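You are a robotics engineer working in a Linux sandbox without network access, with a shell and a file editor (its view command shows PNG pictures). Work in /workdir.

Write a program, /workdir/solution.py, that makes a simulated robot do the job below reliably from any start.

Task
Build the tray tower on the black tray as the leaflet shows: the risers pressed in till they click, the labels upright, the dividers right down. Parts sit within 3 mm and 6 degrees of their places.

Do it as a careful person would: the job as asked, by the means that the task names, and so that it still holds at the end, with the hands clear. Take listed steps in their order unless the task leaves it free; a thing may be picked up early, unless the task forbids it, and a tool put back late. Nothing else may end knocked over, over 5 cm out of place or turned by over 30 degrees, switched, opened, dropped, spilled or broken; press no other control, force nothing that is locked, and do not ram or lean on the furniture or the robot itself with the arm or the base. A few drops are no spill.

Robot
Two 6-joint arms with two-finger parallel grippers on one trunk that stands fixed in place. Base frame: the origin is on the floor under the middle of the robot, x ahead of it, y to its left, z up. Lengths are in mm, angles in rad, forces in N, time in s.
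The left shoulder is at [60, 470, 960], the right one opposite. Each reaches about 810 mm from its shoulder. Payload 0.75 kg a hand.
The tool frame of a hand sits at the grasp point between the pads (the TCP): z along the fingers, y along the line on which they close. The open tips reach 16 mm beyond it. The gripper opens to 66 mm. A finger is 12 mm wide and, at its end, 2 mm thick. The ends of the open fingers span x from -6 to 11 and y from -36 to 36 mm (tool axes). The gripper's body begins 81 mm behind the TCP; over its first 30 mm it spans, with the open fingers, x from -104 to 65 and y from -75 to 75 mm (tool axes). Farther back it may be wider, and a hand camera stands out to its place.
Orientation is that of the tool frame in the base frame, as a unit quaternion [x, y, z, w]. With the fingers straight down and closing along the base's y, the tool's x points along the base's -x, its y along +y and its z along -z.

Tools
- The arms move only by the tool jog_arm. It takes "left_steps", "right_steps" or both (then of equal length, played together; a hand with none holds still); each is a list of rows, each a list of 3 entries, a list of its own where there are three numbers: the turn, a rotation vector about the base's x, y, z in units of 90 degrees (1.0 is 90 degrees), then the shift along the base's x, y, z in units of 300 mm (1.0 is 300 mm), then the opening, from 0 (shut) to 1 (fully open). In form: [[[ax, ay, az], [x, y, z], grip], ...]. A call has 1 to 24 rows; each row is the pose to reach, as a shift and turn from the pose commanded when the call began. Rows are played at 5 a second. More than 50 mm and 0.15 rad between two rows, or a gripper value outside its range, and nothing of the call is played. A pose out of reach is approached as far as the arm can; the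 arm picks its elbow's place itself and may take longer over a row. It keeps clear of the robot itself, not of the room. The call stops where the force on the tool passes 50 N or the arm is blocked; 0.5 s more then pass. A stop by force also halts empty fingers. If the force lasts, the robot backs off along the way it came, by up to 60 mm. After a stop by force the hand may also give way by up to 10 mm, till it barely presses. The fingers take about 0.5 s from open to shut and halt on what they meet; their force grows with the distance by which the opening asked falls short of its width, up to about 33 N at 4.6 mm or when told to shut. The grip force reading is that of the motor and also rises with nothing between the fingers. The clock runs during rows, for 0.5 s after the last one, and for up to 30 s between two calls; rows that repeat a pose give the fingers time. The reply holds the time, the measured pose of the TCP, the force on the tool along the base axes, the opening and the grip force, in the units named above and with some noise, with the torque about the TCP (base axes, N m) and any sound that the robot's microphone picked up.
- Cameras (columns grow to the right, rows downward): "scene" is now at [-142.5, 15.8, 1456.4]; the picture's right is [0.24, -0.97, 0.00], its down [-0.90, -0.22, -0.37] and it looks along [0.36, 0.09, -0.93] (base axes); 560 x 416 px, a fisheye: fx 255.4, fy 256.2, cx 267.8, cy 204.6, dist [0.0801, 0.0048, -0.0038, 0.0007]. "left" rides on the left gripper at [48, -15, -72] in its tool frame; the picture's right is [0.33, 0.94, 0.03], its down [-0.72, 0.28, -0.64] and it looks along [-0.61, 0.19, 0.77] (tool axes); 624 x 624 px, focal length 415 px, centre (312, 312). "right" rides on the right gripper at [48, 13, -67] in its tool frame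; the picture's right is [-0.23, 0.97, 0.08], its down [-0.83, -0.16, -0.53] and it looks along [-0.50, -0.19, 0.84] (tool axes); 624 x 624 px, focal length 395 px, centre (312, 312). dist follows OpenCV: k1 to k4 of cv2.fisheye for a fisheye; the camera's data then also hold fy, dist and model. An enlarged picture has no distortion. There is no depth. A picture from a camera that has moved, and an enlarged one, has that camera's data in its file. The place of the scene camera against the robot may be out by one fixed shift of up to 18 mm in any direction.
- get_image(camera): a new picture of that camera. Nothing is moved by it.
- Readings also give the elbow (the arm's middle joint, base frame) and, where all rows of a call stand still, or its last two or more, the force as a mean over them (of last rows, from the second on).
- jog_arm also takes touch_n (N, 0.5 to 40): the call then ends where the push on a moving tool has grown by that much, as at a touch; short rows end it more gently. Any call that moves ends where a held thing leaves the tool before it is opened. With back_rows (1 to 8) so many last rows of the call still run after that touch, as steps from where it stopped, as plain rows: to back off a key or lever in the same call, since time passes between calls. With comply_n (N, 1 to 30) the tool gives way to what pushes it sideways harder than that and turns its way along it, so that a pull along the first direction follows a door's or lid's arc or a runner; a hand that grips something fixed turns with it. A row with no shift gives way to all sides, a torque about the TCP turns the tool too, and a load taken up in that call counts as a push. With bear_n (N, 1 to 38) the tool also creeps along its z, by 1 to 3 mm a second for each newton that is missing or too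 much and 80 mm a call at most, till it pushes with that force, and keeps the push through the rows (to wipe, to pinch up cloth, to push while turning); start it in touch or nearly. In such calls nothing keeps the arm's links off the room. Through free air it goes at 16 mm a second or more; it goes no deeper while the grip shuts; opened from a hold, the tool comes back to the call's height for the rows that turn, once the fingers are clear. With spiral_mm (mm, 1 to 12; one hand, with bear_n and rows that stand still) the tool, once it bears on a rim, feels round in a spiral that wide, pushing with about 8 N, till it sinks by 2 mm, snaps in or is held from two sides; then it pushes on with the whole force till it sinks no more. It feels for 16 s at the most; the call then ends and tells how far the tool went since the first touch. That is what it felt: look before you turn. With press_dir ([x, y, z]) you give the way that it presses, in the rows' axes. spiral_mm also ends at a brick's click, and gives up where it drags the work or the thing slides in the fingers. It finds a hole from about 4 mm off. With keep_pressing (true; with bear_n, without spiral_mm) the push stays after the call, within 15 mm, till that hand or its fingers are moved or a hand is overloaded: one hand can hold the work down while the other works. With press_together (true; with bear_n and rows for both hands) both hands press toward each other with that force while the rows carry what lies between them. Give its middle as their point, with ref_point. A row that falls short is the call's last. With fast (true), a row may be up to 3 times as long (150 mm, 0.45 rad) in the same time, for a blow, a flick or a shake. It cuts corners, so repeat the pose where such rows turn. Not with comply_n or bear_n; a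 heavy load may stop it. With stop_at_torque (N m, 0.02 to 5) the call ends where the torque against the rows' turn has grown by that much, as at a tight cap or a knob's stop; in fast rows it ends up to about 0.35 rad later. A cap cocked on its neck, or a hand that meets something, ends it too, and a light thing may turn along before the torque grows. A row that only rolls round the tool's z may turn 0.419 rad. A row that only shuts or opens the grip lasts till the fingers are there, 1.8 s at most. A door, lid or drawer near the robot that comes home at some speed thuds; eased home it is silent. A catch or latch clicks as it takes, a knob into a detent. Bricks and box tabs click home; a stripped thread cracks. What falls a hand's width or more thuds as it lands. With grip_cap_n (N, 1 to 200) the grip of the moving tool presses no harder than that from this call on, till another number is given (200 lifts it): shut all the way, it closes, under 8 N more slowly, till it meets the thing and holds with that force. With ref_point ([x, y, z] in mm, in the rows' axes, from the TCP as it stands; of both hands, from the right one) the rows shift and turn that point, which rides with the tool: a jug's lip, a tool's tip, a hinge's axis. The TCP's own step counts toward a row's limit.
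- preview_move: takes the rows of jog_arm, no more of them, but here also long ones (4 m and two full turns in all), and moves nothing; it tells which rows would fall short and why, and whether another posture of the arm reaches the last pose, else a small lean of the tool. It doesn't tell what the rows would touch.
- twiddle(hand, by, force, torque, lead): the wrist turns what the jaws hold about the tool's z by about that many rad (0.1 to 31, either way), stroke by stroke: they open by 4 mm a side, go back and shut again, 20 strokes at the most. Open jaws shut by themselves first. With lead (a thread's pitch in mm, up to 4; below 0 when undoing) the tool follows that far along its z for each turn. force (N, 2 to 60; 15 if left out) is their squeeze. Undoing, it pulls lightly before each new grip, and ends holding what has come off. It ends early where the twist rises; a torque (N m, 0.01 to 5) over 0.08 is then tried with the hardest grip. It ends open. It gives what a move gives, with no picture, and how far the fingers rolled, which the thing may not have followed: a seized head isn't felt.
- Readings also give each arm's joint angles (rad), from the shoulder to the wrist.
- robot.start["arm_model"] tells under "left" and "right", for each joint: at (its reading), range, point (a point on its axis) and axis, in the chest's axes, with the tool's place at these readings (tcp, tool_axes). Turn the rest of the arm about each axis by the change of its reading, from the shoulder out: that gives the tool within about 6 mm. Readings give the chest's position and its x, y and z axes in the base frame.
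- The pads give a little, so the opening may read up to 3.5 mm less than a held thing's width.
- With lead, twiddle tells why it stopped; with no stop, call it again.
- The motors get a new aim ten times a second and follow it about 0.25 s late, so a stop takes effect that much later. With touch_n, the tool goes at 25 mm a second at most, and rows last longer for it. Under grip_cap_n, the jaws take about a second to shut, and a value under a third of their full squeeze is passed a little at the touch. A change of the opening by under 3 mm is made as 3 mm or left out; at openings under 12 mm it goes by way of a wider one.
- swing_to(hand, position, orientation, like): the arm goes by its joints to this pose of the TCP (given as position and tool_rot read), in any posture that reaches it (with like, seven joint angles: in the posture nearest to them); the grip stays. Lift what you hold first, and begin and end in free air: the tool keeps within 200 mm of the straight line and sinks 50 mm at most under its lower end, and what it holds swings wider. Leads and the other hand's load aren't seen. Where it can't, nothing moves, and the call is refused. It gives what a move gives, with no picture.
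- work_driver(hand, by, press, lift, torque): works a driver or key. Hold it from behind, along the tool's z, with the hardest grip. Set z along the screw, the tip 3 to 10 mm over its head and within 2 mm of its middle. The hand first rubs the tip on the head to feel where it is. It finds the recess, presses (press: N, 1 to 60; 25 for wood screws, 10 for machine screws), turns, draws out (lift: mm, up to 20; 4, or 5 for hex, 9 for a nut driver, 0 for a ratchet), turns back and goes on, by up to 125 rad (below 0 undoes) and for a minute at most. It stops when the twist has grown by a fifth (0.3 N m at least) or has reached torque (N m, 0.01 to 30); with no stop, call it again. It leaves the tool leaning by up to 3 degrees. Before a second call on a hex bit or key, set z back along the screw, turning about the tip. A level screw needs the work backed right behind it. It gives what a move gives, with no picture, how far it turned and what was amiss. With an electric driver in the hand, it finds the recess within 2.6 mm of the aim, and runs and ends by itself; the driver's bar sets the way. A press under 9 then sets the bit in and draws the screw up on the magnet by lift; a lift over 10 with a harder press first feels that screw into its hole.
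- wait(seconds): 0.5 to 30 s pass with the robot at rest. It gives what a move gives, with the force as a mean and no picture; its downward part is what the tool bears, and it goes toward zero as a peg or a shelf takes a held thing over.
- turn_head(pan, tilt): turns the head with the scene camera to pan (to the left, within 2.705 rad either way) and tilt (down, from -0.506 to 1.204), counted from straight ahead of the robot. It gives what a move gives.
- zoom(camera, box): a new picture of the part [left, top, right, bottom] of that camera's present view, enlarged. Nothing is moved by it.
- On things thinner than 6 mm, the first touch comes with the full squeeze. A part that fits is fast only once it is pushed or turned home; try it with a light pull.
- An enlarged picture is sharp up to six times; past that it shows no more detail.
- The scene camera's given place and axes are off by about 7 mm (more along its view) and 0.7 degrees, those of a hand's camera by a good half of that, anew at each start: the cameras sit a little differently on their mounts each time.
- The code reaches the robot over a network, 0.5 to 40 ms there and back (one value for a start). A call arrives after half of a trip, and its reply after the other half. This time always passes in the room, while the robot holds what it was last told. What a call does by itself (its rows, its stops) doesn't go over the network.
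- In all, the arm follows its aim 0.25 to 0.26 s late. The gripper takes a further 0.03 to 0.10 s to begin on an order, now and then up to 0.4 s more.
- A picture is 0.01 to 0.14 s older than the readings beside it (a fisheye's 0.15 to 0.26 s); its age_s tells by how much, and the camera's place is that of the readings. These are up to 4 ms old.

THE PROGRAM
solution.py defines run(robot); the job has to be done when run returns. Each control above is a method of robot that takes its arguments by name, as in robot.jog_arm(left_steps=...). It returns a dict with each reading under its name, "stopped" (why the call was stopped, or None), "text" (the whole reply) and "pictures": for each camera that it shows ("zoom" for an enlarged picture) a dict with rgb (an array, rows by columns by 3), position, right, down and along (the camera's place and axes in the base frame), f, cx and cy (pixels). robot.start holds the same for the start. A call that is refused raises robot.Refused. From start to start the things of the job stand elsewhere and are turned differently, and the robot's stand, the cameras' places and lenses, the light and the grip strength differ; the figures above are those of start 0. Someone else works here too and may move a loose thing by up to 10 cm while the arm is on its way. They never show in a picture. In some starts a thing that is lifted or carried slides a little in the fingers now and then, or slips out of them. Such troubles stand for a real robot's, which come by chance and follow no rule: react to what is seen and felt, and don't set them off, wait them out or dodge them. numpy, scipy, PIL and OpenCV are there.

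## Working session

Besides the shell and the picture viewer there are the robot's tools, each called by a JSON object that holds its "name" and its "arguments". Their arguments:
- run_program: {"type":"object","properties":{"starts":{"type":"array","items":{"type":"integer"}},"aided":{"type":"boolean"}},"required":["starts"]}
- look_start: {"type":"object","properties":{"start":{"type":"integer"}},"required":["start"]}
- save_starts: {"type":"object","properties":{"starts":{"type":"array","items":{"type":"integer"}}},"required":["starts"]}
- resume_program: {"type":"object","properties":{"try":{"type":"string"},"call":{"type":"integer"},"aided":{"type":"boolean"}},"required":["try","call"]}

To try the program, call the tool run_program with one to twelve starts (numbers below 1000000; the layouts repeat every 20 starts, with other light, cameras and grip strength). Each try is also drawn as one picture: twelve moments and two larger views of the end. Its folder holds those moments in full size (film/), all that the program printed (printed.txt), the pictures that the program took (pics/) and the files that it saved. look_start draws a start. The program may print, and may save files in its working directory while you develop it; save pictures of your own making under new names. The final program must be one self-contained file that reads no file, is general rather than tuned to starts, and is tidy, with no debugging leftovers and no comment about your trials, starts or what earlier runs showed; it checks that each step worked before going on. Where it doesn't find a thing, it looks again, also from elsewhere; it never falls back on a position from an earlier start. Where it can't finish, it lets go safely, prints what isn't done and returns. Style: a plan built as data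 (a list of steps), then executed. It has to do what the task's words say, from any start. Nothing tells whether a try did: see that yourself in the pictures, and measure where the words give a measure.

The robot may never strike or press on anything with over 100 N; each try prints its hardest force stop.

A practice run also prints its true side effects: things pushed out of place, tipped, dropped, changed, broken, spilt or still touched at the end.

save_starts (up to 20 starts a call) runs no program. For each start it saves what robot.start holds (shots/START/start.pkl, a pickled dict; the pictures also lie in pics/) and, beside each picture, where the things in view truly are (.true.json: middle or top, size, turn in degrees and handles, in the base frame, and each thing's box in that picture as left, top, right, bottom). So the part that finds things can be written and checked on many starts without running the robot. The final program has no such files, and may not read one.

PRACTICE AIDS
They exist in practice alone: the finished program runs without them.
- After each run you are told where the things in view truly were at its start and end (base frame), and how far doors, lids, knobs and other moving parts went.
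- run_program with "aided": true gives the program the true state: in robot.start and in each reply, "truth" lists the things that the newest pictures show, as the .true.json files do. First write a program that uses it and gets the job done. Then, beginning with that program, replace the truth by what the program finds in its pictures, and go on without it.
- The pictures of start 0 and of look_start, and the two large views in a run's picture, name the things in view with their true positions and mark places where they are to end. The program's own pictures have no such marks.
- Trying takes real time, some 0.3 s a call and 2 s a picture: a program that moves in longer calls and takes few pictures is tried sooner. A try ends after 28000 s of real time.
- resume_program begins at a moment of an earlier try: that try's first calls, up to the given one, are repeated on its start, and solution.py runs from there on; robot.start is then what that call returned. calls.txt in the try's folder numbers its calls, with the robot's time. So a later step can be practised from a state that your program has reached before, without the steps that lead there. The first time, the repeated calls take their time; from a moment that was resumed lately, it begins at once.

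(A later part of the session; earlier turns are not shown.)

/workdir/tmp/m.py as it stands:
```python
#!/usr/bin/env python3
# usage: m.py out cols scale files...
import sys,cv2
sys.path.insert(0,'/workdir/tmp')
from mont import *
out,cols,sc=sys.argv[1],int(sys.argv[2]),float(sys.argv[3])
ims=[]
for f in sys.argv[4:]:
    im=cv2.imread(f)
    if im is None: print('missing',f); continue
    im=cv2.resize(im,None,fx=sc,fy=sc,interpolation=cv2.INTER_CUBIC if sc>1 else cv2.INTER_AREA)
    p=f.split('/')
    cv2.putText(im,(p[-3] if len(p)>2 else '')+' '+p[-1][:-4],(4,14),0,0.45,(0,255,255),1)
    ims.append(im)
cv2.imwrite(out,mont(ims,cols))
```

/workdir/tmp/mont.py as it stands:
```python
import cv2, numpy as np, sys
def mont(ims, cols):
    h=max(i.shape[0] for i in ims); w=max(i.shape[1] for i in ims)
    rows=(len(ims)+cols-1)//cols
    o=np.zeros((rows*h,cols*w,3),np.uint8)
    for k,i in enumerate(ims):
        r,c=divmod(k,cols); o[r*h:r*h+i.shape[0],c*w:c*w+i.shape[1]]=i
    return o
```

```bash
cd /workdir && cat src/e_world.py src/f_arm.py
```

```text
# ---------------------------------------------------------------------------
# What is believed about the room: a tree of poses with one joint Gaussian over their errors
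# ---------------------------------------------------------------------------

def doubt(x=0.0, y=0.0, z=0.0, roll=0.0, pitch=0.0, yaw=0.0):
    """Standard deviations of a pose, given in mm and degrees."""
    return np.array([x, y, z, roll * DEG, pitch * DEG, yaw * DEG])


def all_round(mm, degrees):
    return doubt(mm, mm, mm, degrees, degrees, degrees)


def flat(mm, degrees):
    return doubt(mm, mm, yaw=degrees)


def lever(arm):
    """Maps a twist about one point to the same twist about a point that lies the arm away from it."""
    return np.block([[np.eye(3), np.cross(np.eye(3), arm).T], [np.zeros((3, 3)), np.eye(3)]])


class Node:
    """A pose against a parent's, with six unknowns: a twist in the parent's axes."""

    def __init__(self, world, parent, local, sigma=doubt(), shape=None, name=""):
        self.world, self.shape, self.name = world, shape, name
        self.span = world.enlist(self)
        self.put(parent, local, sigma)

    @property
    def scale(self):
        return 1.0

    def frame(self):
        if self.parent is None:
            return self.local
        return self.parent.frame() @ pose(self.local[:3, :3], self.local[:3, 3] * self.parent.scale)

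    def sized(self, frame=None):
        """The map from the shape's own measures to the room, where it is or with its origin at a frame."""
        return (self.frame() if frame is None else frame) * (self.scale, self.scale, self.scale, 1)

    def put(self, parent, local, sigma):
        self.parent, self.local = parent, local
        self.world.covariance[self.span] = self.world.covariance[:, self.span] = 0
        self.loosen(sigma)

    def attach(self, parent, sigma=doubt(), frame=None):
        """Hands the node on to another parent, where it is or at a frame in the room."""
        local = inv(parent.frame()) @ (self.frame() if frame is None else frame)
        self.put(parent, pose(local[:3, :3], local[:3, 3] / parent.scale), sigma)

    def loosen(self, sigma, pivot=None):
        """Allows for a move of that size, turning about a point of the parent or its own origin."""
        spread = np.diag(sigma) if pivot is None else lever(self.local[:3, 3] - pivot) * sigma
        self.world.covariance[self.span, self.span] += spread @ spread.T

    def correct(self, step):
        self.local = nudged(self.local, np.r_[step[:3] / (self.parent.scale if self.parent else 1), step[3:]])

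    def influence(self, point):
        """The twist about a point of the room that each of the six unknowns brings about."""
        axes = self.parent.frame()[:3, :3] if self.parent else np.eye(3)
        return lever(point - self.frame()[:3, 3]) @ np.kron(np.eye(2), axes)

    def lineage(self):
        return [self] + (self.parent.lineage() if self.parent else [])

    def motion(self, point):
        """The same for all unknowns, of which the first is the kit's relative scale."""
        out = np.zeros((6, len(self.world.covariance)))
        for node in self.lineage():
            out[:, node.span] = node.influence(point)
            if isinstance(node.parent, Thing):
                out[:3, 0] += node.frame()[:3, 3] - node.parent.frame()[:3, 3]
        return out


class Thing(Node):
    """A piece of the kit."""

    @property
    def scale(self):
        return self.world.scale

    def middle(self):
        return carry(self.sized(), (self.shape.low + self.shape.high) / 2)


class Joints(Node):
    """An arm's tool against its base; the six unknowns are the errors of the joint readings."""

    def __init__(self, world, parent, chain, angles):
        self.chain, self.angles, self.offsets = chain, angles, np.zeros(6)
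        super().__init__(world, parent, chain.forward(angles)[0], np.array([1.3, 0.7, 0.7, 3.5, 2.8, 2.8]) * DEG)

    def correct(self, step):
        self.offsets = self.offsets + step
        self.local = self.chain.forward(self.angles + self.offsets)[0]

    def influence(self, point):
        return super().influence(point) @ self.chain.jacobian(self.angles + self.offsets)


class World:
    def __init__(self):
        self.scale, self.covariance, self.nodes = 1.0, np.array([[0.06 ** 2]]), []

    def enlist(self, node):
        self.nodes.append(node)
        self.covariance = np.pad(self.covariance, (0, 6))
        return slice(len(self.covariance) - 6, len(self.covariance))

    def bodies(self):
        return [node for node in self.nodes if node.shape and node.parent]

    def correct(self, step):
        self.scale *= 1 + step[0]
        for node in self.nodes:
            node.correct(step[node.span])

    def snapshot(self):
        return self.scale, self.covariance.copy(), [dict(vars(node)) for node in self.nodes]

    def restore(self, snapshot):
        self.scale, self.covariance = snapshot[0], snapshot[1].copy()
        for node, state in zip(self.nodes, snapshot[2]):
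            vars(node).update(state)


class Look:
    """Things fitted to shots, each a view and its camera's node. Nothing is believed till it is accepted."""
    UNITS = np.array([1, 1, 1, 60, 60, 60])

    def __init__(self, world, shots, things, tries=1500, hiding=None):
        self.world, self.things = world, things
        bodies = things + [body for body in (world.bodies() if hiding is None else hiding) if body not in things]
        slopes = np.array([[self.slope(camera, thing) for thing in things] for _, camera in shots])
        weighed = (slopes * self.UNITS[:, None]).reshape(-1, slopes.shape[-1])
        variances, axes = np.linalg.eigh(weighed @ world.covariance @ weighed.T)
        kept = variances >= min(0.03 ** 2, variances.max())
        self.gain = world.covariance @ weighed.T @ axes[:, kept] / np.sqrt(variances[kept])
        sights = [Sight(view, [body.shape for body in bodies],
                        self.arranger([inv(camera.frame()) @ body.sized() for body in bodies], slope @ self.gain),
                        len(things)) for (view, camera), slope in zip(shots, slopes)]
        self.fit = Fit(sights, kept.sum(), tries)

    @staticmethod
    def slope(camera, thing):
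        """How the thing seems to move before the camera with each unknown."""
        eye, place = camera.frame(), thing.frame()[:3, 3]
        out = thing.motion(place) - camera.motion(place)
        if isinstance(thing, Thing):
            out[:3, 0] -= place - eye[:3, 3]
        return np.kron(np.eye(2), eye[:3, :3].T) @ out

    @staticmethod
    def arranger(frames, twists):
        return lambda x: [nudged(frame, twist) for frame, twist in zip(frames, twists @ x)] + frames[len(twists):]

    def tally(self, thing):
        """How many pixels of the thing's edges should show, and the share of them that does."""
        index = self.things.index(thing)
        seen = sum(sight.weight[sight.owner == index].sum() for sight in self.fit.sights)
        found = sum(sight.weight[(sight.owner == index) & sight.found].sum() for sight in self.fit.sights)
        return seen, found / max(seen, 1.0)

    def follow(self):
        """Moves the belief to the fit without growing any surer."""
        self.world.correct(self.gain @ self.fit.x)

    def accept(self):
        self.follow()
        self.world.covariance -= self.gain @ (np.eye(len(self.fit.x)) - self.fit.covariance) @ self.gain.T


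# ---------------------------------------------------------------------------
# The arms and the cameras
# ---------------------------------------------------------------------------

FULL_OPENING = 66.0
PINCH = np.array([2.5, 0.0, 11.0])      # where the toed-in pads hold, in the tool's axes
FINGERS, FINGER_EDGES, PALM = [finger(1), finger(-1)], [finger_edges(1), finger_edges(-1)], palm()


class Arm:
    STICTION = np.array([3.0, 12.0, 6.0, 2.0, 3.0, 3.0]) / 1000     # how far a joint trails its aim
    STIFFNESS = np.array([43.0, 265.0, 227.0, 78.0, 37.0, 10.0]) * 1000
    PLAY = all_round(0.45, 0.14)

    def __init__(self, robot, world, name):
        self.robot, self.world, self.name, self.reply = robot, world, name, robot.start
        self.side = 1 if name == "left" else -1
        self.chain = Chain(robot.start["arm_model"][name], np.array(robot.start["chest position"]))
        self.aim, self.opening, self.held = self.chain.inverse(self.reading()), FULL_OPENING, None
        self.base = Node(world, None, pose())
        self.base.loosen(doubt(6, 4, 3, 0.3, 0.3, 0.1), self.chain.shoulder)
        self.joints = Joints(world, self.base, self.chain, self.aim)
        self.hand = Node(world, self.joints, pose(), self.PLAY, PALM)
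        self.fingers = [Node(world, self.hand, pose(), shape=shape) for shape in FINGERS]
        self.mount = Node(world, self.hand, pose(), all_round(3.5, 0.25))
        self.camera = Node(world, self.mount, pose())
        self.note(robot.start)

    def read(self, what):
        return np.array(self.reply[f"{self.name}_{what}"])

    def reading(self):
        return pose(Rotation.from_quat(self.read("tool_rot")).as_matrix(), self.read("position"))

    @property
    def angles(self):
        return self.joints.angles

    def note(self, reply):
        """Takes in new readings. What was learnt of the hand's play fades as the arm moves on."""
        self.reply = reply
        angles = self.chain.inverse(self.reading())
        kept = np.exp(-norm(angles - self.angles) / 0.6)
        self.joints.angles = angles
        self.joints.correct(np.zeros(6))
        self.hand.local = nudged(pose(), kept * twist_to(self.hand.local, pose()))
        self.world.covariance[self.hand.span] *= kept
        self.world.covariance[:, self.hand.span] *= kept
        self.hand.loosen(self.PLAY * np.sqrt(1 - kept ** 2))
        for node, side in zip(self.fingers, (1, -1)):
            node.local = shift(y=side * self.read("grip_width") / 2)

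    def tool_at(self, angles):
        return self.base.frame() @ self.chain.forward(angles + self.joints.offsets)[0] @ self.hand.local

    def solve(self, tool):
        """The joint readings at which the tool truly has that pose."""
        return self.chain.inverse(inv(self.base.frame()) @ tool @ inv(self.hand.local)) - self.joints.offsets

    def send(self, aims, **options):
        """Plays aims for the joints, one to a row."""
        for first in range(0, len(aims), 24):
            start, batch = self.chain.forward(self.aim)[0], aims[first:first + 24]
            twists = [twist_to(self.chain.forward(aim)[0], start) for aim in batch]
            rows = [[(t[3:] / (90 * DEG)).tolist(), (t[:3] / 300).tolist(), self.opening / FULL_OPENING]
                    for t in twists]
            self.note(self.robot.jog_arm(**{f"{self.name}_steps": rows}, **options))
            self.aim = self.angles if self.reply["stopped"] else batch[-1]
            if self.reply["stopped"]:
                break

    def ramp(self, start, end, stride):
        """Aims from one to another, with the tool going at most a stride of mm to a row."""
        steps = [self.chain.jacobian(start + share * (end - start)) @ (end - start) for share in (0, 0.25, 0.5, 0.75, 1)]
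        rows = max(max(norm(step[:3]) / stride, norm(step[3:]) / min(0.13, stride / 150)) for step in steps)
        return list(np.linspace(start, end, int(rows) + 2)[1:])

    def follow(self, path, stride=35.0, rest=1):
        """Goes through free air by way of joint angles, leading each joint by its stiction."""
        aims, last, lead = [self.aim], self.angles, np.clip(self.aim - self.angles, -self.STICTION, self.STICTION)
        for angles in path:
            before, last = last, angles
            lead = np.where(abs(angles - before) > 0.0008, np.sign(angles - before) * self.STICTION, lead)
            aims += self.ramp(aims[-1], angles + lead, stride)
        self.send(aims[1:] + aims[-1:] * rest)
        dragged = (self.angles - before) * np.sign(lead) > 0.002
        self.aim = self.angles + np.where(dragged, lead, np.clip(self.aim - self.angles, -self.STICTION, self.STICTION))

    def settle(self, tool, points, tolerance=0.6, tries=5):
        """Brings the tool so near a pose that the given points of it are at most the tolerance off sideways."""
        for attempt in range(tries + 1):
            miss = norm((carry(self.hand.frame(), points) - carry(tool, points)) * (1, 1, 0.4), axis=-1).max()
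            if miss < tolerance or attempt == tries:
                return miss
            self.follow([self.solve(tool)], stride=10.0)

    def grip(self, opening, **options):
        self.opening = float(opening)
        self.send([self.aim] * 3, **options)

    def shoot(self):
        view = View(self.robot.get_image(camera=self.name)["pictures"][self.name])
        self.camera.local = inv(self.reading()) @ view.stated
        return view, self.camera

    def find_fingers(self):
        """Learns from a picture of the fingers where the camera sits on the hand."""
        for node, shape in zip(self.fingers, FINGER_EDGES):
            node.shape = shape
            node.put(self.hand, node.local, doubt(0.1, 0.2, 0.1))
        look = Look(self.world, [self.shoot()], self.fingers, hiding=[])
        if look.fit.support > 0.55:
            look.accept()
        for node, shape in zip(self.fingers, FINGERS):
            node.shape = shape
        return look.fit.support > 0.55


class Head:
    def __init__(self, robot, world):
        self.robot = robot
        robot.turn_head(pan=0.0, tilt=0.85)
        self.lens = robot.get_image(camera="scene")["pictures"]["scene"]
        self.stated = View(self.lens).stated
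        self.camera = Node(world, None, self.stated, all_round(9, 0.5))

    def shoot(self, points, margin=6):
        """An enlarged picture that holds these points of the room."""
        x, y, z = carry(inv(self.camera.frame()), points).T
        angle = np.arctan2(np.hypot(x, y), z)
        radius = angle * np.polyval(np.r_[self.lens["dist"][::-1], 1], angle ** 2) / np.hypot(x, y)
        pixels = np.c_[self.lens["cx"] + self.lens["f"] * radius * x, self.lens["cy"] + self.lens["fy"] * radius * y]
        size = np.array(self.lens["rgb"].shape[1::-1])
        half = np.clip(np.ptp(pixels, axis=0).max() / 2 + margin, 42, size.min() / 2 - 1)
        middle = np.clip((pixels.min(0) + pixels.max(0)) / 2, half, size - half)
        box = [int(edge) for edge in np.r_[middle - half, middle + half]]
        return View(self.robot.zoom(camera="scene", box=box)["pictures"]["zoom"]), self.camera
```

```bash
cd /workdir && cat src/z_dev.py exp/common.py exp/e4.py tmp/dev.py build.sh
```

```text
# ======================= DEV =======================
import pickle, time, os, traceback
np.set_printoptions(precision=2,suppress=True,linewidth=220)
LOG=open('log.txt','w')
def log(*a): print(*a,file=LOG,flush=True)
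class Spy:
    def __init__(s,r): s.r=r; s.start=r.start; s.Refused=r.Refused; s.truth=r.start.get('truth'); s.n=0; s.t=0
    def __getattr__(s,k):
        def f(**a):
            s.n+=1; o=getattr(s.r,k)(**a)
            if o.get('pictures') and o.get('truth'): s.truth=o['truth']
            s.t=o.get('time_s',s.t)
            if k not in('zoom','get_image'):
                extra=[l for l in o['text'].split('\n') if not l.startswith(('left_','right_','chest','head ','time','left joints','right joints','stops so far'))]
                if o['stopped'] or any('played' not in l or 'ound' in l for l in extra): log('   !',s.n,s.t,k,o['stopped'],extra)
            return o
        return f
def overlay(s,k=1.5,gam=0.7,text=''):
    im=np.uint8(255*(s.view.rgb[:,:,::-1]/255.)**gam); k=k*624/im.shape[0]
    im=cv2.resize(im,None,fx=k,fy=k,interpolation=cv2.INTER_CUBIC)
    for p,f,o in zip(s.pixels,s.found,s.outline):
        cv2.circle(im,tuple(np.int32(((p+.5)*k-.5)*16)),14,((0,255,0) if o else (0,255,255)) if f else (0,0,255),-1,cv2.LINE_AA,4)
    cv2.putText(im,text,(4,20),0,0.7,(255,0,255),2)
    return im
NL=[0]
def dump(world,shots,tag,things=()):
    NL[0]+=1; name=f'L{NL[0]:03d}_{tag}'; N=world.nodes
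    st=[{k:(N.index(v) if isinstance(v,Node) else v) for k,v in vars(n).items() if k not in('world','shape','chain','kind') and not (isinstance(v,(list,tuple)) and any(isinstance(u,Node) for u in v))}|{'cls':type(n).__name__,'sid':SID(n.shape)} for n in N]
    sh=[dict(png=cv2.imencode('.png',v.rgb)[1],f=v.focal,centre=v.centre,stated=v.stated,cam=N.index(c)) for v,c in shots]
    pickle.dump(dict(scale=world.scale,cov=np.float32(world.covariance),nodes=st,shots=sh,things=[N.index(t) for t in things],truth=SPY[0].truth),open(name+'.pkl','wb'))
    return name
def SID(s): return None if s is None else (s.material,len(s.solids),tuple(s.low.round(0)),tuple(s.high.round(0)))
SPY=[None]
_init=Look.__init__
def _look(self,world,shots,things,*a,**k):
    name=dump(world,shots,(things[0].name or 'finger').replace(' ','_'),things); t=time.time()
    _init(self,world,shots,things,*a,**k)
    txt=' '.join(f'{t.name}:{self.tally(t)[0]:.0f}/{self.tally(t)[1]:.2f}' for t in things)
    log('  ',name,SPY[0].n,f'k={len(self.fit.x)} |x|={norm(self.fit.x):.1f}',txt,f'{time.time()-t:.1f}s')
    for i,s in enumerate(self.fit.sights): cv2.imwrite(f'{name}_{i}.jpg',overlay(s,text=name+' '+txt))
Look.__init__=_look

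MOV=[]
_send=Arm.send
def _s(self,aims,**k):
    q0,a0=self.angles.copy(),self.aim.copy(); _send(self,aims,**k)
    MOV.append(dict(n=SPY[0].n,h=self.name,q0=q0,a0=a0,a1=aims[-1],q1=self.angles.copy(),rows=len(aims),F=self.read('force'),M=self.read('moment'),qr=self.read('joint angles')[Chain.MOVING]*self.chain.signs)); pickle.dump(MOV,open('moves.pkl','wb'))
Arm.send=_s
def tool(p,head,tilt=0.,flip=False):
    R=(turn(Z,head)@turn(Y,np.pi-tilt)@turn(Z,np.pi*flip))[:3,:3]; return pose(R,np.array(p)-R@PINCH)
def say(a,tag=''):
    log(tag,SPY[0].n,SPY[0].t,a.name,'tcp',a.hand.frame()[:3,3],'lag',((a.aim-a.angles)*1000).round(0),'F',a.read('force'),'M',a.read('moment'),'w',a.read('grip_width'),a.read('gripper_force'))
def line(a,T,stride=25,rest=1):
    C=a.hand.frame(); t=twist_to(T,C); n=int(max(norm(t[:3])/30,norm(t[3:])/.3))+1
    a.follow([a.solve(nudged(C,t*(i+1)/n)) for i in range(n)],stride,rest)
def go(a,T,up=0):
    if up: line(a,shift(z=up)@a.hand.frame(),rest=0)
    a.follow([a.solve(T)],rest=2)
class E:
    def __init__(s,robot):
        SPY[0]=s.robot=robot=Spy(robot); s.w=w=World(); s.L,s.R=s.arms=[Arm(robot,w,n) for n in('left','right')]
        for a in s.arms: line(a,shift(z=70)@a.hand.frame(),rest=0); s.park(a)
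        s.head=Head(robot,w); tr=robot.truth
        s.table=Node(w,None,shift(z=tr[0]['foot_top_z'][0]),doubt(z=5)); w.scale=max(tr[0]['size'])/242.3; w.covariance[0,0]=.02**2
        def mk(t,shape,name,dy=0,sg=flat(3,1)): return Thing(w,s.table,shift(*t['centre'][:2],0 if 'y' in name else t['foot_top_z'][0]-tr[0]['foot_top_z'][0])@turn(Z,(t['yaw']+dy)*DEG),sg,shape,name)
        s.black,s.blue,s.pen=s.trays=[mk(tr[0],memo_tray('black'),'black tray',90),mk(tr[1],memo_tray('blue'),'blue tray',90),mk(tr[2],pen_tray(),'pen tray',90)]
        sg=doubt(2,2,1,2,2,1.5)
        s.labels=[mk(t,plate(m,60),m+' label',0,sg) for t,m in zip(tr[3:5],('green','red'))]
        s.long=mk(tr[5],plate('teal',228.5,NOTCHES,(0,20)),'long',0,sg); s.shorts=[mk(t,plate('orange',168.5,[0],(20,28)),'short',0,sg) for t in tr[6:9]]
        RS=riser(); s.risers=[mk(t,RS,'riser',0,doubt(2,2,1,1,1)) for t in tr[9:16]]
        for t in s.trays: s.see([s.zoom([t])],[t],twice=True)
    def zoom(s,things): return s.head.shoot(np.concatenate([carry(t.sized(),t.shape.corners) for t in things]))
    def park(s,a): go(a,tool([200,a.side*720,1080],a.side*.9,.3))
    def see(s,shots,things,twice=False,need=.55):
        l=Look(s.w,shots,things,tries=4000 if twice else 1500)
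        if twice and l.fit.support>.4: l.follow(); l=Look(s.w,shots,things,tries=0)
        if l.fit.support>need: l.accept()
        else: log('   rejected')
        return l
    def bearing(s,a,p): return np.arctan2(*(np.array(p)-a.chain.shoulder)[1::-1])
    def calib(s,a):
        t=max(s.trays,key=lambda t:a.side*t.middle()[1]); c=t.middle(); b=s.bearing(a,c)
        for i,(h,ti,d) in enumerate(((0,0,200),(1.3,-.3,130),(-1.3,-.2,150))):
            T=tool(c,b+h,ti); T[:3,3]=c-T[:3,:3]@np.array([-.42,0,.9])*d
            while a.chain.stretch(T)>.97: T=shift(-10*np.cos(b),-10*np.sin(b))@T
            go(a,T)
            if i==0: a.grip(25); a.find_fingers(); a.grip(66); a.find_fingers()
            s.see([a.shoot()],[t,s.black] if i else [t],twice=True)
        log('calib',a.name,a.joints.offsets/DEG,a.mount.local[:3,3],'scale',s.w.scale,np.sqrt(s.w.covariance[0,0]),max(s.robot.truth[0]['size'])/242.3)
    def tru(s,t,key):
        s.zoom([t]); c=[u for u in s.robot.truth if key in u['name']]; u=min(c,key=lambda u:norm(u['centre']-t.middle())); k=s.robot.truth[0]
        log('TRUE',t.name,u['centre'],u['yaw'],u['tilt'],u['foot_top_z'],'| est',t.middle(),round(yaw_of(t.frame())/DEG,1),round(lean_of(t.frame())/DEG,1),'| first',k['centre'],k['yaw'],k['foot_top_z'],'black est',s.black.middle())
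def press(a,forces,off):
    base=a.angles+np.sign(a.solve(shift(z=-5)@a.hand.frame())-a.angles)*a.STICTION*[0,1,1,0,1,0]
    for F in forces:
        t=base+a.chain.jacobian(a.angles).T@np.array([0,0,-F,0,0,0])/a.STIFFNESS
        a.send(a.ramp(a.aim,t,5)+[t]*2); say(a,f'press {F}'); log('    off',off())
        if 'heard' in a.reply['text'] or a.reply['stopped']: break
    a.send(a.ramp(a.aim,a.angles,8)); say(a,'eased')
def run(robot):
    e=E(robot); w=e.w; a=e.L; R=e.R; zt=e.table.frame()[2,3]
    e.calib(e.R); e.park(e.R); e.calib(a)
    r=min(e.risers,key=lambda r:norm(r.middle()-a.chain.shoulder))
    b=e.bearing(a,r.middle()); G=lambda: tool(carry(r.sized(),[0,0,56]),b,.6)
    a.opening=32; go(a,shift(z=70)@G(),30); e.see([a.shoot()],e.risers,need=.3)
    line(a,shift(z=35)@G()); e.see([a.shoot(),e.zoom([r])],[r],need=.3)
    line(a,G(),10); log('settle',a.settle(G(),[PINCH]))
    a.grip(0); say(a,'gripped'); r.attach(a.hand); r.loosen(doubt(1,1,1,2,2),PINCH); e.see([a.shoot()],[r],need=.3)
    line(a,shift(z=30)@a.hand.frame(),6); line(a,shift(z=70)@a.hand.frame()); r.loosen(doubt(1,1,1,2,2),PINCH); e.see([a.shoot(),e.zoom([r])],[r],need=.3); e.tru(r,'riser')
    p=np.array([380,0,zt+130]); go(a,tool(p,-1.3,.6))
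    H=lambda: tool(carry(r.sized(),[0,0,38]),1.3,.8)
    R.opening=30; go(R,H()@shift(z=-90)); R.grip(30)
    for d in (60,40,30,20,15,10,5,0):
        line(R,H()@shift(z=-d),10); log('approach',d,twist_to(H()@shift(z=-d),R.hand.frame())[:3])
        if d in(40,0): e.see([R.shoot(),e.head.shoot(p+np.array([[0,-260,200],[0,260,-40]]))],[r],need=.3)
    if R.settle(H(),[PINCH])<3:
        R.grip(0); say(R,'taken'); a.grip(30); line(a,a.hand.frame()@shift(z=-70)); r.attach(R.hand); e.park(a); a=R; sy=-1; tilt=.8
    else:
        line(R,H()@shift(z=-90)); e.park(R); sy=1; tilt=.6
    r.loosen(doubt(2,1,2,3,3),PINCH); e.see([a.shoot(),e.zoom([r])],[r],need=.3); e.tru(r,'riser')
    seat=lambda h: e.black.frame()@shift(*np.array([85.1,sy*94.55,MEMO_HEIGHT])*w.scale+[0,0,h])
    def goal(h):
        S=seat(h); T=tool(S[:3,3],e.bearing(a,S[:3,3]),tilt); F=T@r.local; T=pose(rotation_of(np.cross(F[:3,2],Z)))@T; T[:3,3]+=S[:3,3]-(T@r.local)[:3,3]; return T
    off=lambda: (inv(seat(0))@r.frame())[:3,3]
    go(a,goal(50)); e.see([a.shoot(),e.zoom([r,e.black])],[e.black,r]); line(a,goal(5),15)
    for i in range(2):
        log('settle',a.settle(goal(5),[r.local[:3,3]])); e.see([a.shoot(),e.zoom([r])],[e.black,r]); log('off',off())
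    for h in (0,-4,-8,-12,-16,-20,-24):
        a.send(a.ramp(a.aim,a.solve(goal(h))+np.sign(a.solve(goal(h))-a.solve(goal(h+20)))*a.STICTION*[0,1,1,0,1,0],4)); say(a,f'down {h}'); log('    off',off())
    e.tru(r,'riser'); a.send(a.ramp(a.aim,a.angles,8)); a.grip(26); r.attach(e.black,all_round(1.5,2)); e.black.loosen(flat(1,.5))
    line(a,shift(z=25)@a.hand.frame(),10); e.see([a.shoot(),e.zoom([r])],[e.black,r]); e.tru(r,'riser'); log('    off',off())
    top=carry(r.sized(),[0,0,UPPER_SHOULDER+8]); T=tool(top,e.bearing(a,top),tilt); T[:2,3]+=(T[:3,:3]@(PINCH-[7,0,14]))[:2]
    line(a,T,10); a.settle(T,[PINCH]); a.grip(0); say(a,'pin'); dump(w,[a.shoot(),e.zoom([r])],'pin')
    press(a,(6,12,18,24,30,36,42),lambda:a.hand.frame()[:3,3]-T[:3,3]); e.tru(r,'riser')
    press(a,(20,30,36,42,48),lambda:a.hand.frame()[:3,3]-T[:3,3]); dump(w,[a.shoot(),e.zoom([r])],'pin')
    a.grip(26); line(a,shift(z=60)@a.hand.frame()); e.tru(r,'riser'); e.park(a)
    for a,t in ((e.L,e.blue),(e.R,e.pen)):
        F=t.frame(); sy=np.sign(F[1,1])*a.side; hd=wrapped(yaw_of(F)+(np.pi if F[0,0]<0 else 0))
        G=lambda: tool(carry(t.sized(),[0,sy*86.65,11]),hd)
        a.opening=24; go(a,shift(z=130)@G()); line(a,shift(z=50)@G()); e.see([a.shoot()],[t]); line(a,G(),10); a.settle(G(),[PINCH],1); say(a,'at'); a.grip(0); say(a,'gripped')
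        t.attach(a.hand); L0=t.local
        for d in (15,15,30,40):
            line(a,shift(z=d)@a.hand.frame(),8,3); say(a,'lift'); t.loosen(doubt(1,1,1,5,4,2),PINCH); e.see([a.shoot(),e.zoom([t])],[t],twice=True); e.tru(t,'o tray' if t is e.blue else 'pen'); log('sag',twist_to(t.local,L0)/[1,1,1,DEG,DEG,DEG])
        T=a.hand.frame(); line(a,nudged(T,np.array([0,0,0,0,0,-.3*a.side]))); line(a,T); e.robot.wait(seconds=15)
        t.loosen(doubt(1,1,1,3,3,2),PINCH); e.see([a.shoot(),e.zoom([t])],[t],twice=True); log('sag',twist_to(t.local,L0)/[1,1,1,DEG,DEG,DEG])
        line(a,shift(z=20)@F@inv(t.local),15); line(a,shift(z=-2)@F@inv(t.local),8); a.grip(24); line(a,shift(z=100)@a.hand.frame()); t.attach(e.table,flat(3,2),F); e.park(a)
    a=e.L
    for h,t in ((0,0),(-1.57,0),(-1.57,1.2),(1.57,0)):
        T=tool([330,150,1000],h,t); go(a,T); dump(w,[e.head.shoot(np.r_[a.chain.forward(a.angles)[1][2:],[T[:3,3]]],20),e.head.shoot([T[:3,3],carry(T,[0,0,-200])],15)],'arm')
import sys,pickle,json,glob,time,os
sys.path.insert(0,'/workdir/tmp')
from mont import mont
for f in sorted(glob.glob('/workdir/src/[a-y]_*.py')): exec(compile(open(f).read(),f,'exec'))
np.set_printoptions(precision=2,suppress=True,linewidth=200)
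def loadrec(d):
    R=pickle.load(open(d+'/rec.pkl','rb'))
    for r in R: r['dir']=d
    return R
def viewof(r): return View(dict(r['cam'],rgb=cv2.imread(f"{r['dir']}/{r['name']}.png")[:,:,::-1].copy()))
def loadpic(f):
    c=json.load(open(f[:-4]+'.json')); c['rgb']=cv2.imread(f)[:,:,::-1].copy(); return c
def tpose(t): return shift(*t['centre'][:2],t['foot_top_z'][0])@turn(Z,(t['yaw']+90)*DEG)
def draw(s,x=None,k=1.5,gam=0.7,text='',crop=None):
    im=np.uint8(255*(s.view.rgb[:,:,::-1]/255.)**gam)
    im=cv2.resize(im,None,fx=k,fy=k,interpolation=cv2.INTER_CUBIC)
    if x is not None: s.select(x); s.linearise(x); s.found=np.ones(len(s.rows),bool)
    for p,f,o in zip(s.pixels,s.found,s.outline):
        cv2.circle(im,tuple(np.int32(((p+.5)*k-.5)*16)),14,((0,255,0) if o else (0,255,255)) if f else (0,0,255),-1,cv2.LINE_AA,4)
    if crop and len(s.pixels):
        c=np.int32(np.clip((s.pixels.min(0)+s.pixels.max(0))/2*k,crop/2,s.view.size*k-crop/2)); im=im[c[1]-crop//2:c[1]+crop//2,c[0]-crop//2:c[0]+crop//2].copy()
    cv2.putText(im,text,(4,16),0,0.55,(255,0,255),2)
    return im
def SID(s): return None if s is None else (s.material,len(s.solids),tuple(s.low.round(0)),tuple(s.high.round(0)))
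_SH={}
def shape_for(sid,name):
    if sid is None: return None
    m,n,lo,hi=sid
    if 'KINDS' in globals():
        for k in KINDS:
            if k.name==name or name.startswith(k.name): return k.shape
    if not _SH:
        _SH['all']=[memo_tray('black'),memo_tray('blue'),pen_tray(),plate('green',60),plate('red',60),plate('teal',228.5,NOTCHES,(0,20)),plate('orange',168.5,[0],(20,28)),riser(),PALM]+FINGERS+FINGER_EDGES+list(globals().get('LIMBS',[]))
    return min([s for s in _SH['all'] if s.material==m],key=lambda s:norm(s.low-lo)+norm(s.high-hi))
def loadlook(f):
    D=pickle.load(open(f,'rb')); w=World(); w.scale=D['scale']; w.covariance=np.float64(D['cov'])
    N=w.nodes=[object.__new__(globals()[s['cls']]) for s in D['nodes']]
    st=pickle.load(open('/workdir/shots/1/start.pkl','rb')); sides=['left','right']
    for n,s in zip(N,D['nodes']):
        vars(n).update(s); n.world=w; n.parent=None if s['parent'] is None else N[s['parent']]; n.shape=shape_for(s['sid'],s['name'])
        if 'KINDS' in globals(): n.kind=next((k for k in KINDS if s['name'].startswith(k.name)),None)
        if s['cls']=='Joints': n.chain=Chain(st['arm_model'][sides.pop(0)],np.array([0,0,960.]))
    shots=[]
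    for s in D['shots']:
        T=s['stated']; shots.append((View(dict(rgb=cv2.imdecode(s['png'],1),f=s['f'],cx=s['centre'][0]+.5,cy=s['centre'][1]+.5,right=T[:3,0],down=T[:3,1],along=T[:3,2],position=T[:3,3])),N[s['cam']]))
    w.truth=D['truth']
    return w,shots,[N[i] for i in D['things']]
def wire(view,cam,bodies,k=1.,gam=.6):
    im=cv2.resize(np.uint8(255*(view.rgb[:,:,::-1]/255.)**gam),None,fx=k,fy=k,interpolation=cv2.INTER_CUBIC)
    for b in bodies:
        F=inv(cam.frame())@b.sized()
        for c,_ in b.shape.solids:
            p=carry(F,c)
            if p[:,2].min()>5: cv2.polylines(im,[np.int32(cv2.convexHull(np.float32((view.project(p)+.5)*k-.5))*8)],True,(0,255,0) if b.shape.material=='robot' else (255,0,255),1,cv2.LINE_AA,3)
    return im
#!/bin/bash
# usage: build.sh [extra files...]   (no args = final build)
cd /workdir; cat src/[a-y]_*.py "$@" > solution.py; python -m py_compile solution.py && wc -l solution.py
```

```bash
cd /workdir && ls data/ov1/pics runs/011_start1 | head -80; tmp/m.py tmp/a.png 3 0.6 data/ov1/pics/*00[4-9]*.png
```

```text
data/ov1/pics:
000_left.json
000_left.png
000_right.json
000_right.png
000_scene.json
000_scene.png
004_scene.json
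004_scene.png
005_zoom.json
005_zoom.png
006_zoom.json
006_zoom.png
007_zoom.json
007_zoom.png
008_zoom.json
008_zoom.png
009_zoom.json
009_zoom.png
010_zoom.json
010_zoom.png
011_zoom.json
011_zoom.png
012_zoom.json
012_zoom.png

runs/011_start1:
L001_black_tray.pkl
L001_black_tray_0.jpg
L002_black_tray.pkl
L002_black_tray_0.jpg
L003_blue_tray.pkl
L003_blue_tray_0.jpg
L004_blue_tray.pkl
L004_blue_tray_0.jpg
L005_pen_tray.pkl
L005_pen_tray_0.jpg
L006_pen_tray.pkl
L006_pen_tray_0.jpg
L007_finger.pkl
L007_finger_0.jpg
L008_finger.pkl
L008_finger_0.jpg
L009_pen_tray.pkl
L009_pen_tray_0.jpg
L010_pen_tray.pkl
L010_pen_tray_0.jpg
L011_pen_tray.pkl
L011_pen_tray_0.jpg
L012_pen_tray.pkl
L012_pen_tray_0.jpg
L013_pen_tray.pkl
L013_pen_tray_0.jpg
L014_pen_tray.pkl
L014_pen_tray_0.jpg
L015_finger.pkl
L015_finger_0.jpg
L016_finger.pkl
L016_finger_0.jpg
L017_blue_tray.pkl
L017_blue_tray_0.jpg
L018_blue_tray.pkl
L018_blue_tray_0.jpg
L019_blue_tray.pkl
L019_blue_tray_0.jpg
L020_blue_tray.pkl
L020_blue_tray_0.jpg
L021_blue_tray.pkl
L021_blue_tray_0.jpg
L022_blue_tray.pkl
L022_blue_tray_0.jpg
L023_riser.pkl
L023_riser_0.jpg
L024_riser.pkl
L024_riser_0.jpg
L024_riser_1.jpg
L025_riser.pkl
L025_riser_0.jpg
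L026_riser.pkl
L026_riser_0.jpg
```

View /workdir/tmp/a.png

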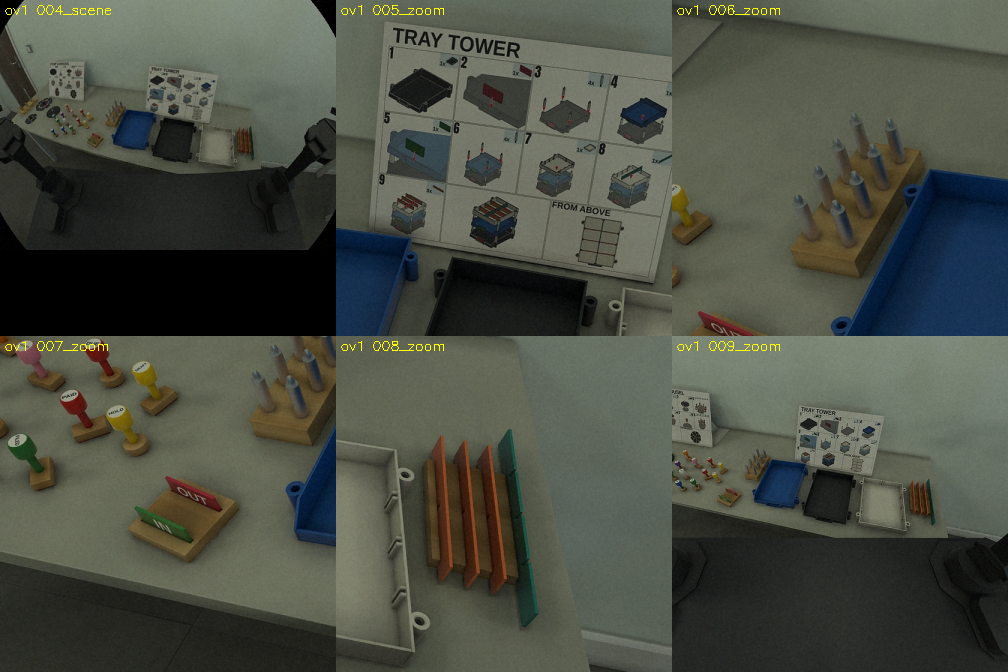

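```bash
cd /workdir && grep -E "^(press|    off|pin|down|eased|TRUE riser)" runs/011_start1/log.txt | cut -c1-200 | head -50; cat tmp/t7.py
```

```text
TRUE riser [542.0, 360.0, 900.0] 8.0 0 [860.0, 940.0] | est [541.49 359.56 900.53] 7.1 0.2 | first [411.0, -52.0, 775.0] -104.0 [754.0, 796.0] black est [409.79 -52.81 775.38]
TRUE riser [379.0, 6.0, 855.0] -54.0 1 [815.0, 895.0] | est [377.16   5.04 856.65] -54.8 1.6 | first [411.0, -52.0, 775.0] -104.0 [754.0, 796.0] black est [409.88 -52.8  775.37]
down 0 91 119.2 left tcp [521.93  25.55 871.59] lag [ -1.  19.   1.   5. -11.   4.] F [-7.5  7.8  1.2] M [-0.14 -0.19 -0.05] w 12.5 23.3
    off [-2.41  0.76  1.44]
down -4 92 120.1 left tcp [521.65  25.91 867.89] lag [  0.  19.   3.  -1. -17.   8.] F [-8.3  7.3  3.4] M [0.27 0.15 0.04] w 12.5 23.0
    off [-2.89  1.42 -2.26]
down -8 93 121.0 left tcp [523.21  24.46 866.04] lag [ -0.  19.   8.   1. -12.   5.] F [ 1.9 -2.4  1.5] M [0.11 0.18 0.  ] w 12.5 22.9
    off [-0.42  0.   -4.1 ]
down -12 94 121.9 left tcp [523.33  24.52 863.7 ] lag [-0. 23.  3. -1. -7.  8.] F [ 1.4 -1.1  3. ] M [0.12 0.21 0.04] w 12.5 23.3
    off [-0.   -0.11 -6.43]
down -16 95 122.8 left tcp [523.71  24.16 862.47] lag [-0. 27.  4. -1. -7.  8.] F [-0.1 -0.4  6. ] M [0.23 0.31 0.05] w 12.5 22.7
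    off [ 0.71 -0.55 -7.64]
down -20 96 123.8 left tcp [524.39  23.28 861.64] lag [ 0. 30.  7.  0. -9.  7.] F [ 0.  -0.5  7.2] M [0.21 0.31 0.08] w 12.5 22.5
    off [ 1.89 -1.43 -8.46]
down -24 97 124.7 left tcp [525.44  22.44 861.18] lag [-0. 35.  8. -0. -5.  8.] F [-0.2 -0.4  8.2] M [0.29 0.3  0.05] w 12.5 23.6
    off [ 3.66 -2.41 -8.89]
TRUE riser [527.0, 23.0, 830.0] -23.0 2 [789.0, 870.0] | est [527.42  20.47 826.92] -23.5 1.3 | first [411.0, -52.0, 775.0] -104.0 [754.0, 796.0] black est [409.64 -52.88 775.24]
TRUE riser [527.0, 23.0, 829.0] -23.0 2 [789.0, 869.0] | est [525.81  22.17 826.5 ] -23.1 0.2 | first [411.0, -52.0, 775.0] -104.0 [754.0, 796.0] black est [409.23 -52.99 775.23]
    off [ 1.43 -0.33 -9.32]
pin 111 136.9 left tcp [524.02  21.98 878.17] lag [-4. 12. -4. -1.  1.  1.] F [-2.5  1.7  2. ] M [0.13 0.21 0.06] w 6.6 22.5
press 6 114 138.9 left tcp [523.13  24.39 872.55] lag [-1. 22. 10. -4. 16.  3.] F [ 0.8 -0.2  6.7] M [-0.16 -0.15  0.01] w 6.6 22.9
    off [-1.07  0.66 -1.02]
press 12 115 140.6 left tcp [520.62  26.81 869.9 ] lag [-1. 38. 17. -3. 19.  2.] F [ 0.6 -1.1 13. ] M [-0.13 -0.19 -0.01] w 6.9 22.5
    off [-3.58  3.07 -3.67]
press 18 116 142.3 left tcp [519.96  27.92 868.43] lag [-1. 51. 26. -8. 32.  8.] F [ 7.  -7.  16.4] M [-0.29 -0.25  0.  ] w 6.9 23.3
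    off [-4.25  4.18 -5.14]
press 24 117 144.1 left tcp [519.74  29.09 867.79] lag [ -1.  64.  41. -11.  37.  15.] F [ 3.8 -2.3 22.7] M [-0.39 -0.14  0.04] w 6.9 22.5
    off [-4.47  5.35 -5.77]
press 30 118 145.8 left tcp [520.28  31.29 867.58] lag [-6. 79. 53. -6. 45. 14.] F [ 8.8 -7.4 30.2] M [-0.41 -0.19  0.04] w 6.9 23.1
    off [-3.92  7.55 -5.99]
press 36 119 147.5 left tcp [520.77  32.97 867.38] lag [-8. 96. 57. -4. 66. 18.] F [ 23.2 -21.8  37.8] M [-0.28  0.2   0.09] w 6.9 22.7
    off [-3.44  9.23 -6.19]
press 42 120 148.5 left tcp [520.04  34.32 868.66] lag [0. 0. 0. 0. 0. 0.] F [-1.5  1.9  0.1] M [0.07 0.12 0.03] w 6.6 22.2
    off [-4.16 10.58 -4.91]
eased 121 149.2 left tcp [520.14  34.32 868.66] lag [-0. -0.  0.  0. -0. -0.] F [-2.2  2.6  0.2] M [0.08 0.13 0.05] w 6.6 23.5
TRUE riser [525.0, 32.0, 821.0] -23.0 4 [781.0, 862.0] | est [525.81  22.17 826.5 ] -23.1 0.2 | first [414.0, -49.0, 775.0] -102.0 [754.0, 796.0] black est [409.23 -52.99 775.23]
press 20 123 153.0 left tcp [521.43  39.31 867.82] lag [-9. 61. 42.  8. 39. -4.] F [ 8.3 -6.7 24.5] M [-0.44 -0.15  0.04] w 6.9 22.9
    off [-2.77 15.58 -5.75]
press 30 124 155.1 left tcp [522.15  43.02 867.5 ] lag [-15.  86.  59.  10.  56.   4.] F [ 18.3 -15.6  36.1] M [-0.54 -0.04  0.09] w 6.9 22.9
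    off [-2.06 19.28 -6.07]
press 36 125 156.8 left tcp [523.33  47.65 866.98] lag [-20. 101.  71.   5.  54.  20.] F [ 15.9 -11.1  44.4] M [-0.73  0.19  0.11] w 7.3 23.4
    off [-0.87 23.92 -6.59]
press 42 126 157.8 left tcp [521.56  46.45 868.39] lag [0. 0. 0. 0. 0. 0.] F [-4.9  5.1 -0.2] M [-0.13 -0.23 -0.03] w 6.6 22.4
    off [-2.65 22.71 -5.18]
eased 127 158.5 left tcp [521.56  46.45 868.39] lag [0. 0. 0. 0. 0. 0.] F [-5.8  5.7 -0.5] M [-0.11 -0.15  0.02] w 6.6 22.6
TRUE riser [526.0, 44.0, 821.0] -20.0 4 [781.0, 862.0] | est [525.81  22.17 826.5 ] -23.1 0.2 | first [419.0, -44.0, 775.0] -98.0 [754.0, 796.0] black est [409.23 -52.99 775.23]
from dev import *
M=pickle.load(open(f'/workdir/runs/011_start1/moves.pkl','rb'))
for m in M:
    if m['h']=='right' and 54<m['n']<72: print(m['n'],((m['a1']-m['q1'])*1000).round(0),m['F'],m['M'])
for f in sorted(glob.glob('/workdir/runs/011_start1/L02[78]*.pkl')):
    w,sh,th=loadlook(f); H=[b for b in w.bodies() if b.shape is PALM]
    print(f,H[0].shape.distance(carry(inv(H[0].frame())@H[1].frame(),PALM.edges[:,:3])).min())
    cv2.imwrite('b.png',wire(*sh[1],[],gam=.5,k=1.3))
# free-air fine moves
for s in ('010_start1','011_start1','011_start14'):
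  M=pickle.load(open(f'/workdir/runs/{s}/moves.pkl','rb'))
  for m in M:
    if m['h']=='left' and (36<m['n']<44 or (70<m['n']<81 and s[2]=='0') or (79<m['n']<88 and s[2]=='1')): print(s,m['n'],m['rows'],'lag0',((m['a0']-m['q0'])*1000).round(0),'daim',((m['a1']-m['a0'])*1000).round(0),'dq',((m['q1']-m['q0'])*1000).round(1))
```

```bash
cd /workdir && cat > tmp/t9.py <<'E'
import pickle,numpy as np
np.set_printoptions(precision=1,suppress=True,linewidth=220,sign=' ',floatmode='fixed')
for r in ('011_start1','011_start14'):
    M=pickle.load(open(f'runs/{r}/moves.pkl','rb'))
    k=0
    for m in M:
        d=m['a1']-m['a0']
        if abs(d).max()<0.04 and abs(d).max()>1e-5 and abs(m['a1']-m['q1']).max()<0.03:
            k+=1
            if k<16: print(m['n'],m['h'][0],m['rows'],'lag0',(m['a0']-m['q0'])*1e3,'ask',(m['a1']-m['q0'])*1e3,'moved',(m['q1']-m['q0'])*1e3,'lag1',(m['a1']-m['q1'])*1e3)
E
python tmp/t9.py
```

```text
41 l 2 lag0 [ -3.0 -12.0   6.0   2.0  -3.0  -3.0] ask [ -3.3 -12.9   7.2 -18.2  -4.1  22.4] moved [ -1.5  -3.0  -0.3 -25.7  -1.2  29.8] lag1 [-1.8 -9.9  7.5  7.5 -3.0 -7.3]
42 l 3 lag0 [ -1.8 -12.0   6.0  -2.0  -3.0   3.0] ask [  4.2  14.1   7.5  11.7  -2.9 -13.5] moved [ 1.7  2.9  3.0 -7.5  0.9  6.2] lag1 [  2.4  11.2   4.5  19.2  -3.8 -19.7]
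43 l 3 lag0 [ 2.4 12.0  6.0  2.0 -3.0 -3.0] ask [  1.9 -12.8  -7.5  19.3  -3.8 -19.7] moved [  0.9  -0.4  -5.2  18.3  -0.9 -22.7] lag1 [  1.0 -12.5  -2.3   0.9  -2.9   2.9]
59 r 3 lag0 [ 3.0 12.0 -6.0  2.0 -3.0 -3.0] ask [ 10.0  46.8 -35.6  16.9  -6.5 -10.4] moved [ -1.1  33.1 -33.0  25.1  -8.2  -8.0] lag1 [11.0 13.7 -2.5 -8.2  1.7 -2.5]
60 r 3 lag0 [ 3.0 12.0 -6.0  2.0 -3.0 -3.0] ask [ 18.4  44.3 -26.9   3.1  -6.4  -9.8] moved [ -2.7  25.9 -18.5  15.9   0.4  -9.2] lag1 [ 21.2  18.4  -8.5 -12.9  -6.8  -0.6]
61 r 3 lag0 [ 3.0 12.0 -6.0  2.0 -3.0 -3.0] ask [ 24.8  33.8 -21.1 -11.9 -10.6  -3.6] moved [  1.5  22.0 -22.5 -11.5  -5.3  15.9] lag1 [ 23.3  11.8   1.4  -0.4  -5.3 -19.5]
62 r 3 lag0 [ 3.0 12.0 -6.0 -2.0 -3.0 -3.0] ask [ 26.8  27.2 -11.5   8.1  -8.9 -22.0] moved [ 19.9  26.7  -7.3 -10.9 -10.8   5.7] lag1 [  6.9   0.4  -4.2  19.0   1.9 -27.7]
63 r 2 lag0 [ 3.0 12.0 -6.0  2.0 -3.0 -3.0] ask [ 10.4  15.8 -17.4  23.0   4.4 -29.6] moved [ -0.0   4.8  -2.6  29.2   5.7 -27.3] lag1 [ 10.4  11.0 -14.8  -6.2  -1.3  -2.3]
64 r 2 lag0 [ 3.0 12.0 -6.0  2.0  3.0 -3.0] ask [ 13.8  26.4 -28.2  -6.8 -10.6  -3.7] moved [  0.2  12.8 -20.3 -16.2 -10.1  17.0] lag1 [ 13.6  13.6  -8.0   9.5  -0.5 -20.7]
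67 r 2 lag0 [ 3.0 12.0 -6.0 -2.0 -3.0 -3.0] ask [ 13.6  13.6  -8.0  13.5   5.5 -20.7] moved [ 0.2  3.3 -4.3 10.6  7.5 -1.5] lag1 [ 13.4  10.3  -3.7   2.8  -2.0 -19.2]
68 r 3 lag0 [ 3.0 12.0 -6.0  2.0  3.0 -3.0] ask [ 13.4 -13.7   8.3   2.8  -8.0 -19.2] moved [  3.1   0.9  -0.0   2.7 -11.7  -4.3] lag1 [ 10.3 -14.6   8.4   0.1   3.8 -14.9]
82 l 2 lag0 [ 3.0 12.0  6.0 -2.0 -3.0  3.0] ask [ 6.2 11.9 -8.7 -4.2 -3.2 -4.6] moved [ 2.2  2.5 -5.3  0.3 -2.2 -3.7] lag1 [ 3.9  9.5 -3.4 -4.5 -1.0 -0.8]
83 l 3 lag0 [ 3.0 12.0 -6.0 -2.0 -3.0 -3.0] ask [  3.9 -14.5   8.6  -4.5   5.0   5.2] moved [ 2.9 -0.8  1.6 -5.9  5.2  3.4] lag1 [  1.1 -13.7   7.0   1.4  -0.2   1.7]
84 l 2 lag0 [  3.0 -12.0   6.0  -2.0   3.0   3.0] ask [ -4.9 -13.7   7.0   5.4  -6.2  -4.3] moved [-2.1  1.2  6.1  6.3 -9.1 -8.9] lag1 [ -2.8 -15.0   0.9  -0.9   2.9   4.7]
85 l 2 lag0 [ -3.0 -12.0   6.0   2.0  -3.0  -3.0] ask [ -2.8 -15.0 -11.1  -4.9   8.9  10.7] moved [ -0.3  -0.7 -12.2  -9.8  12.2  21.4] lag1 [ -2.5 -14.2   1.1   5.0  -3.4 -10.7]
60 r 3 lag0 [ 3.0 12.0 -6.0  2.0 -3.0 -3.0] ask [ 10.0  44.7 -28.0   5.7 -16.7  -6.6] moved [ -0.9  29.0 -22.4  14.0 -14.7  -5.2] lag1 [10.9 15.7 -5.6 -8.3 -2.0 -1.4]
61 r 3 lag0 [ 3.0 12.0 -6.0  2.0 -3.0 -3.0] ask [ 18.4  46.2 -29.6   3.0 -10.5  -8.7] moved [  0.7  30.6 -24.2   7.9 -13.5   4.1] lag1 [ 17.7  15.6  -5.3  -4.9   3.1 -12.8]
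62 r 3 lag0 [ 3.0 12.0 -6.0  2.0 -3.0 -3.0] ask [ 21.3  30.9 -17.7  -3.9   5.2 -15.8] moved [ -0.4  14.6 -11.1  -0.6   4.5   0.7] lag1 [ 21.7  16.3  -6.7  -3.3   0.6 -16.5]
83 l 2 lag0 [ 3.0 12.0  6.0 -2.0 -3.0  3.0] ask [  6.6  23.7 -12.3 -22.8   6.5  23.9] moved [  4.7   9.1  -2.8 -40.1   4.6  33.8] lag1 [ 1.9 14.7 -9.5 17.3  2.0 -9.8]
84 l 2 lag0 [ 3.0 12.0 -6.0 -2.0  3.0  3.0] ask [ -4.1  14.7  -9.6  21.4  -4.0 -16.0] moved [-2.7  3.7 -6.4 18.5  3.4 -9.0] lag1 [-1.4 11.0 -3.2  3.0 -7.4 -6.9]
85 l 3 lag0 [-3.0 12.0 -6.0  2.0 -3.0 -3.0] ask [  4.6 -13.0   8.8   3.0  -7.4  -7.0] moved [  3.2  -0.7   5.8   6.2 -15.1  -6.8] lag1 [  1.4 -12.3   3.1  -3.1   7.7  -0.2]
86 l 2 lag0 [  3.0 -12.0   6.0   2.0  -3.0  -3.0] ask [ -4.7 -12.2  -9.0  -7.1  13.8   5.8] moved [-2.8  0.8 -6.6  6.1 17.3 -7.3] lag1 [ -1.8 -13.0  -2.3 -13.1  -3.6  13.0]
91 l 6 lag0 [ -3.0 -12.0  -6.0  -2.0   3.0   3.0] ask [  2.4  19.9  14.5 -16.1 -24.6  15.2] moved [  1.3   4.2   7.7 -21.8 -28.4  17.5] lag1 [ 1.1 15.7  6.8  5.7  3.8 -2.2]
92 l 2 lag0 [ 1.1 15.7  6.8  5.7  3.8 -2.2] ask [ 0.9 23.1  9.3  5.5 -5.9 -2.1] moved [ 2.0  2.9  0.7 -7.4 -5.8  8.4] lag1 [ -1.1  20.2   8.6  12.9  -0.1 -10.4]
93 l 2 lag0 [ -1.1  20.2   8.6  12.9  -0.1 -10.4] ask [ -1.2  27.7  11.1  12.6 -10.0 -10.1] moved [ 0.5  6.2  1.6 -4.7 -9.7  9.4] lag1 [ -1.7  21.4   9.5  17.3  -0.3 -19.5]
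94 l 2 lag0 [ -1.7  21.4   9.5  17.3  -0.3 -19.5] ask [ -1.7  29.0  11.7  16.9 -10.1 -19.1] moved [-0.0 -0.2  2.9 -1.0 -7.1 -0.9] lag1 [ -1.7  29.2   8.8  17.9  -3.0 -18.2]
96 l 2 lag0 [ -2.0  32.9  12.3  19.7  -3.5 -20.8] ask [ -2.1  40.7  14.2  19.3 -13.2 -20.4] moved [ -0.9  12.9   2.3   4.1 -21.4  -4.8] lag1 [ -1.2  27.8  11.9  15.1   8.2 -15.5]
99 l 4 lag0 [ -1.8  35.6  11.4  20.4   3.4 -20.6] ask [ 0.0  0.0  0.0  0.0  0.0  0.0] moved [  2.0  -0.3  -1.0 -13.8   2.4  16.3] lag1 [ -2.0   0.3   1.0  13.8  -2.4 -16.3]
106 l 2 lag0 [-3.0 12.0 -6.0  2.0  3.0 -3.0] ask [ -4.5  19.3 -13.0 -12.2  10.7  16.1] moved [-3.8  6.7 -8.4 -1.5 10.1  5.2] lag1 [ -0.7  12.6  -4.7 -10.6   0.6  10.9]
107 l 2 lag0 [-3.0 12.0 -6.0 -2.0  3.0  3.0] ask [  5.3  12.6   7.3 -10.6  -5.4  10.8] moved [  3.7   2.5  -1.0 -12.2   0.7  14.7] lag1 [ 1.6 10.1  8.3  1.6 -6.0 -3.9]
```

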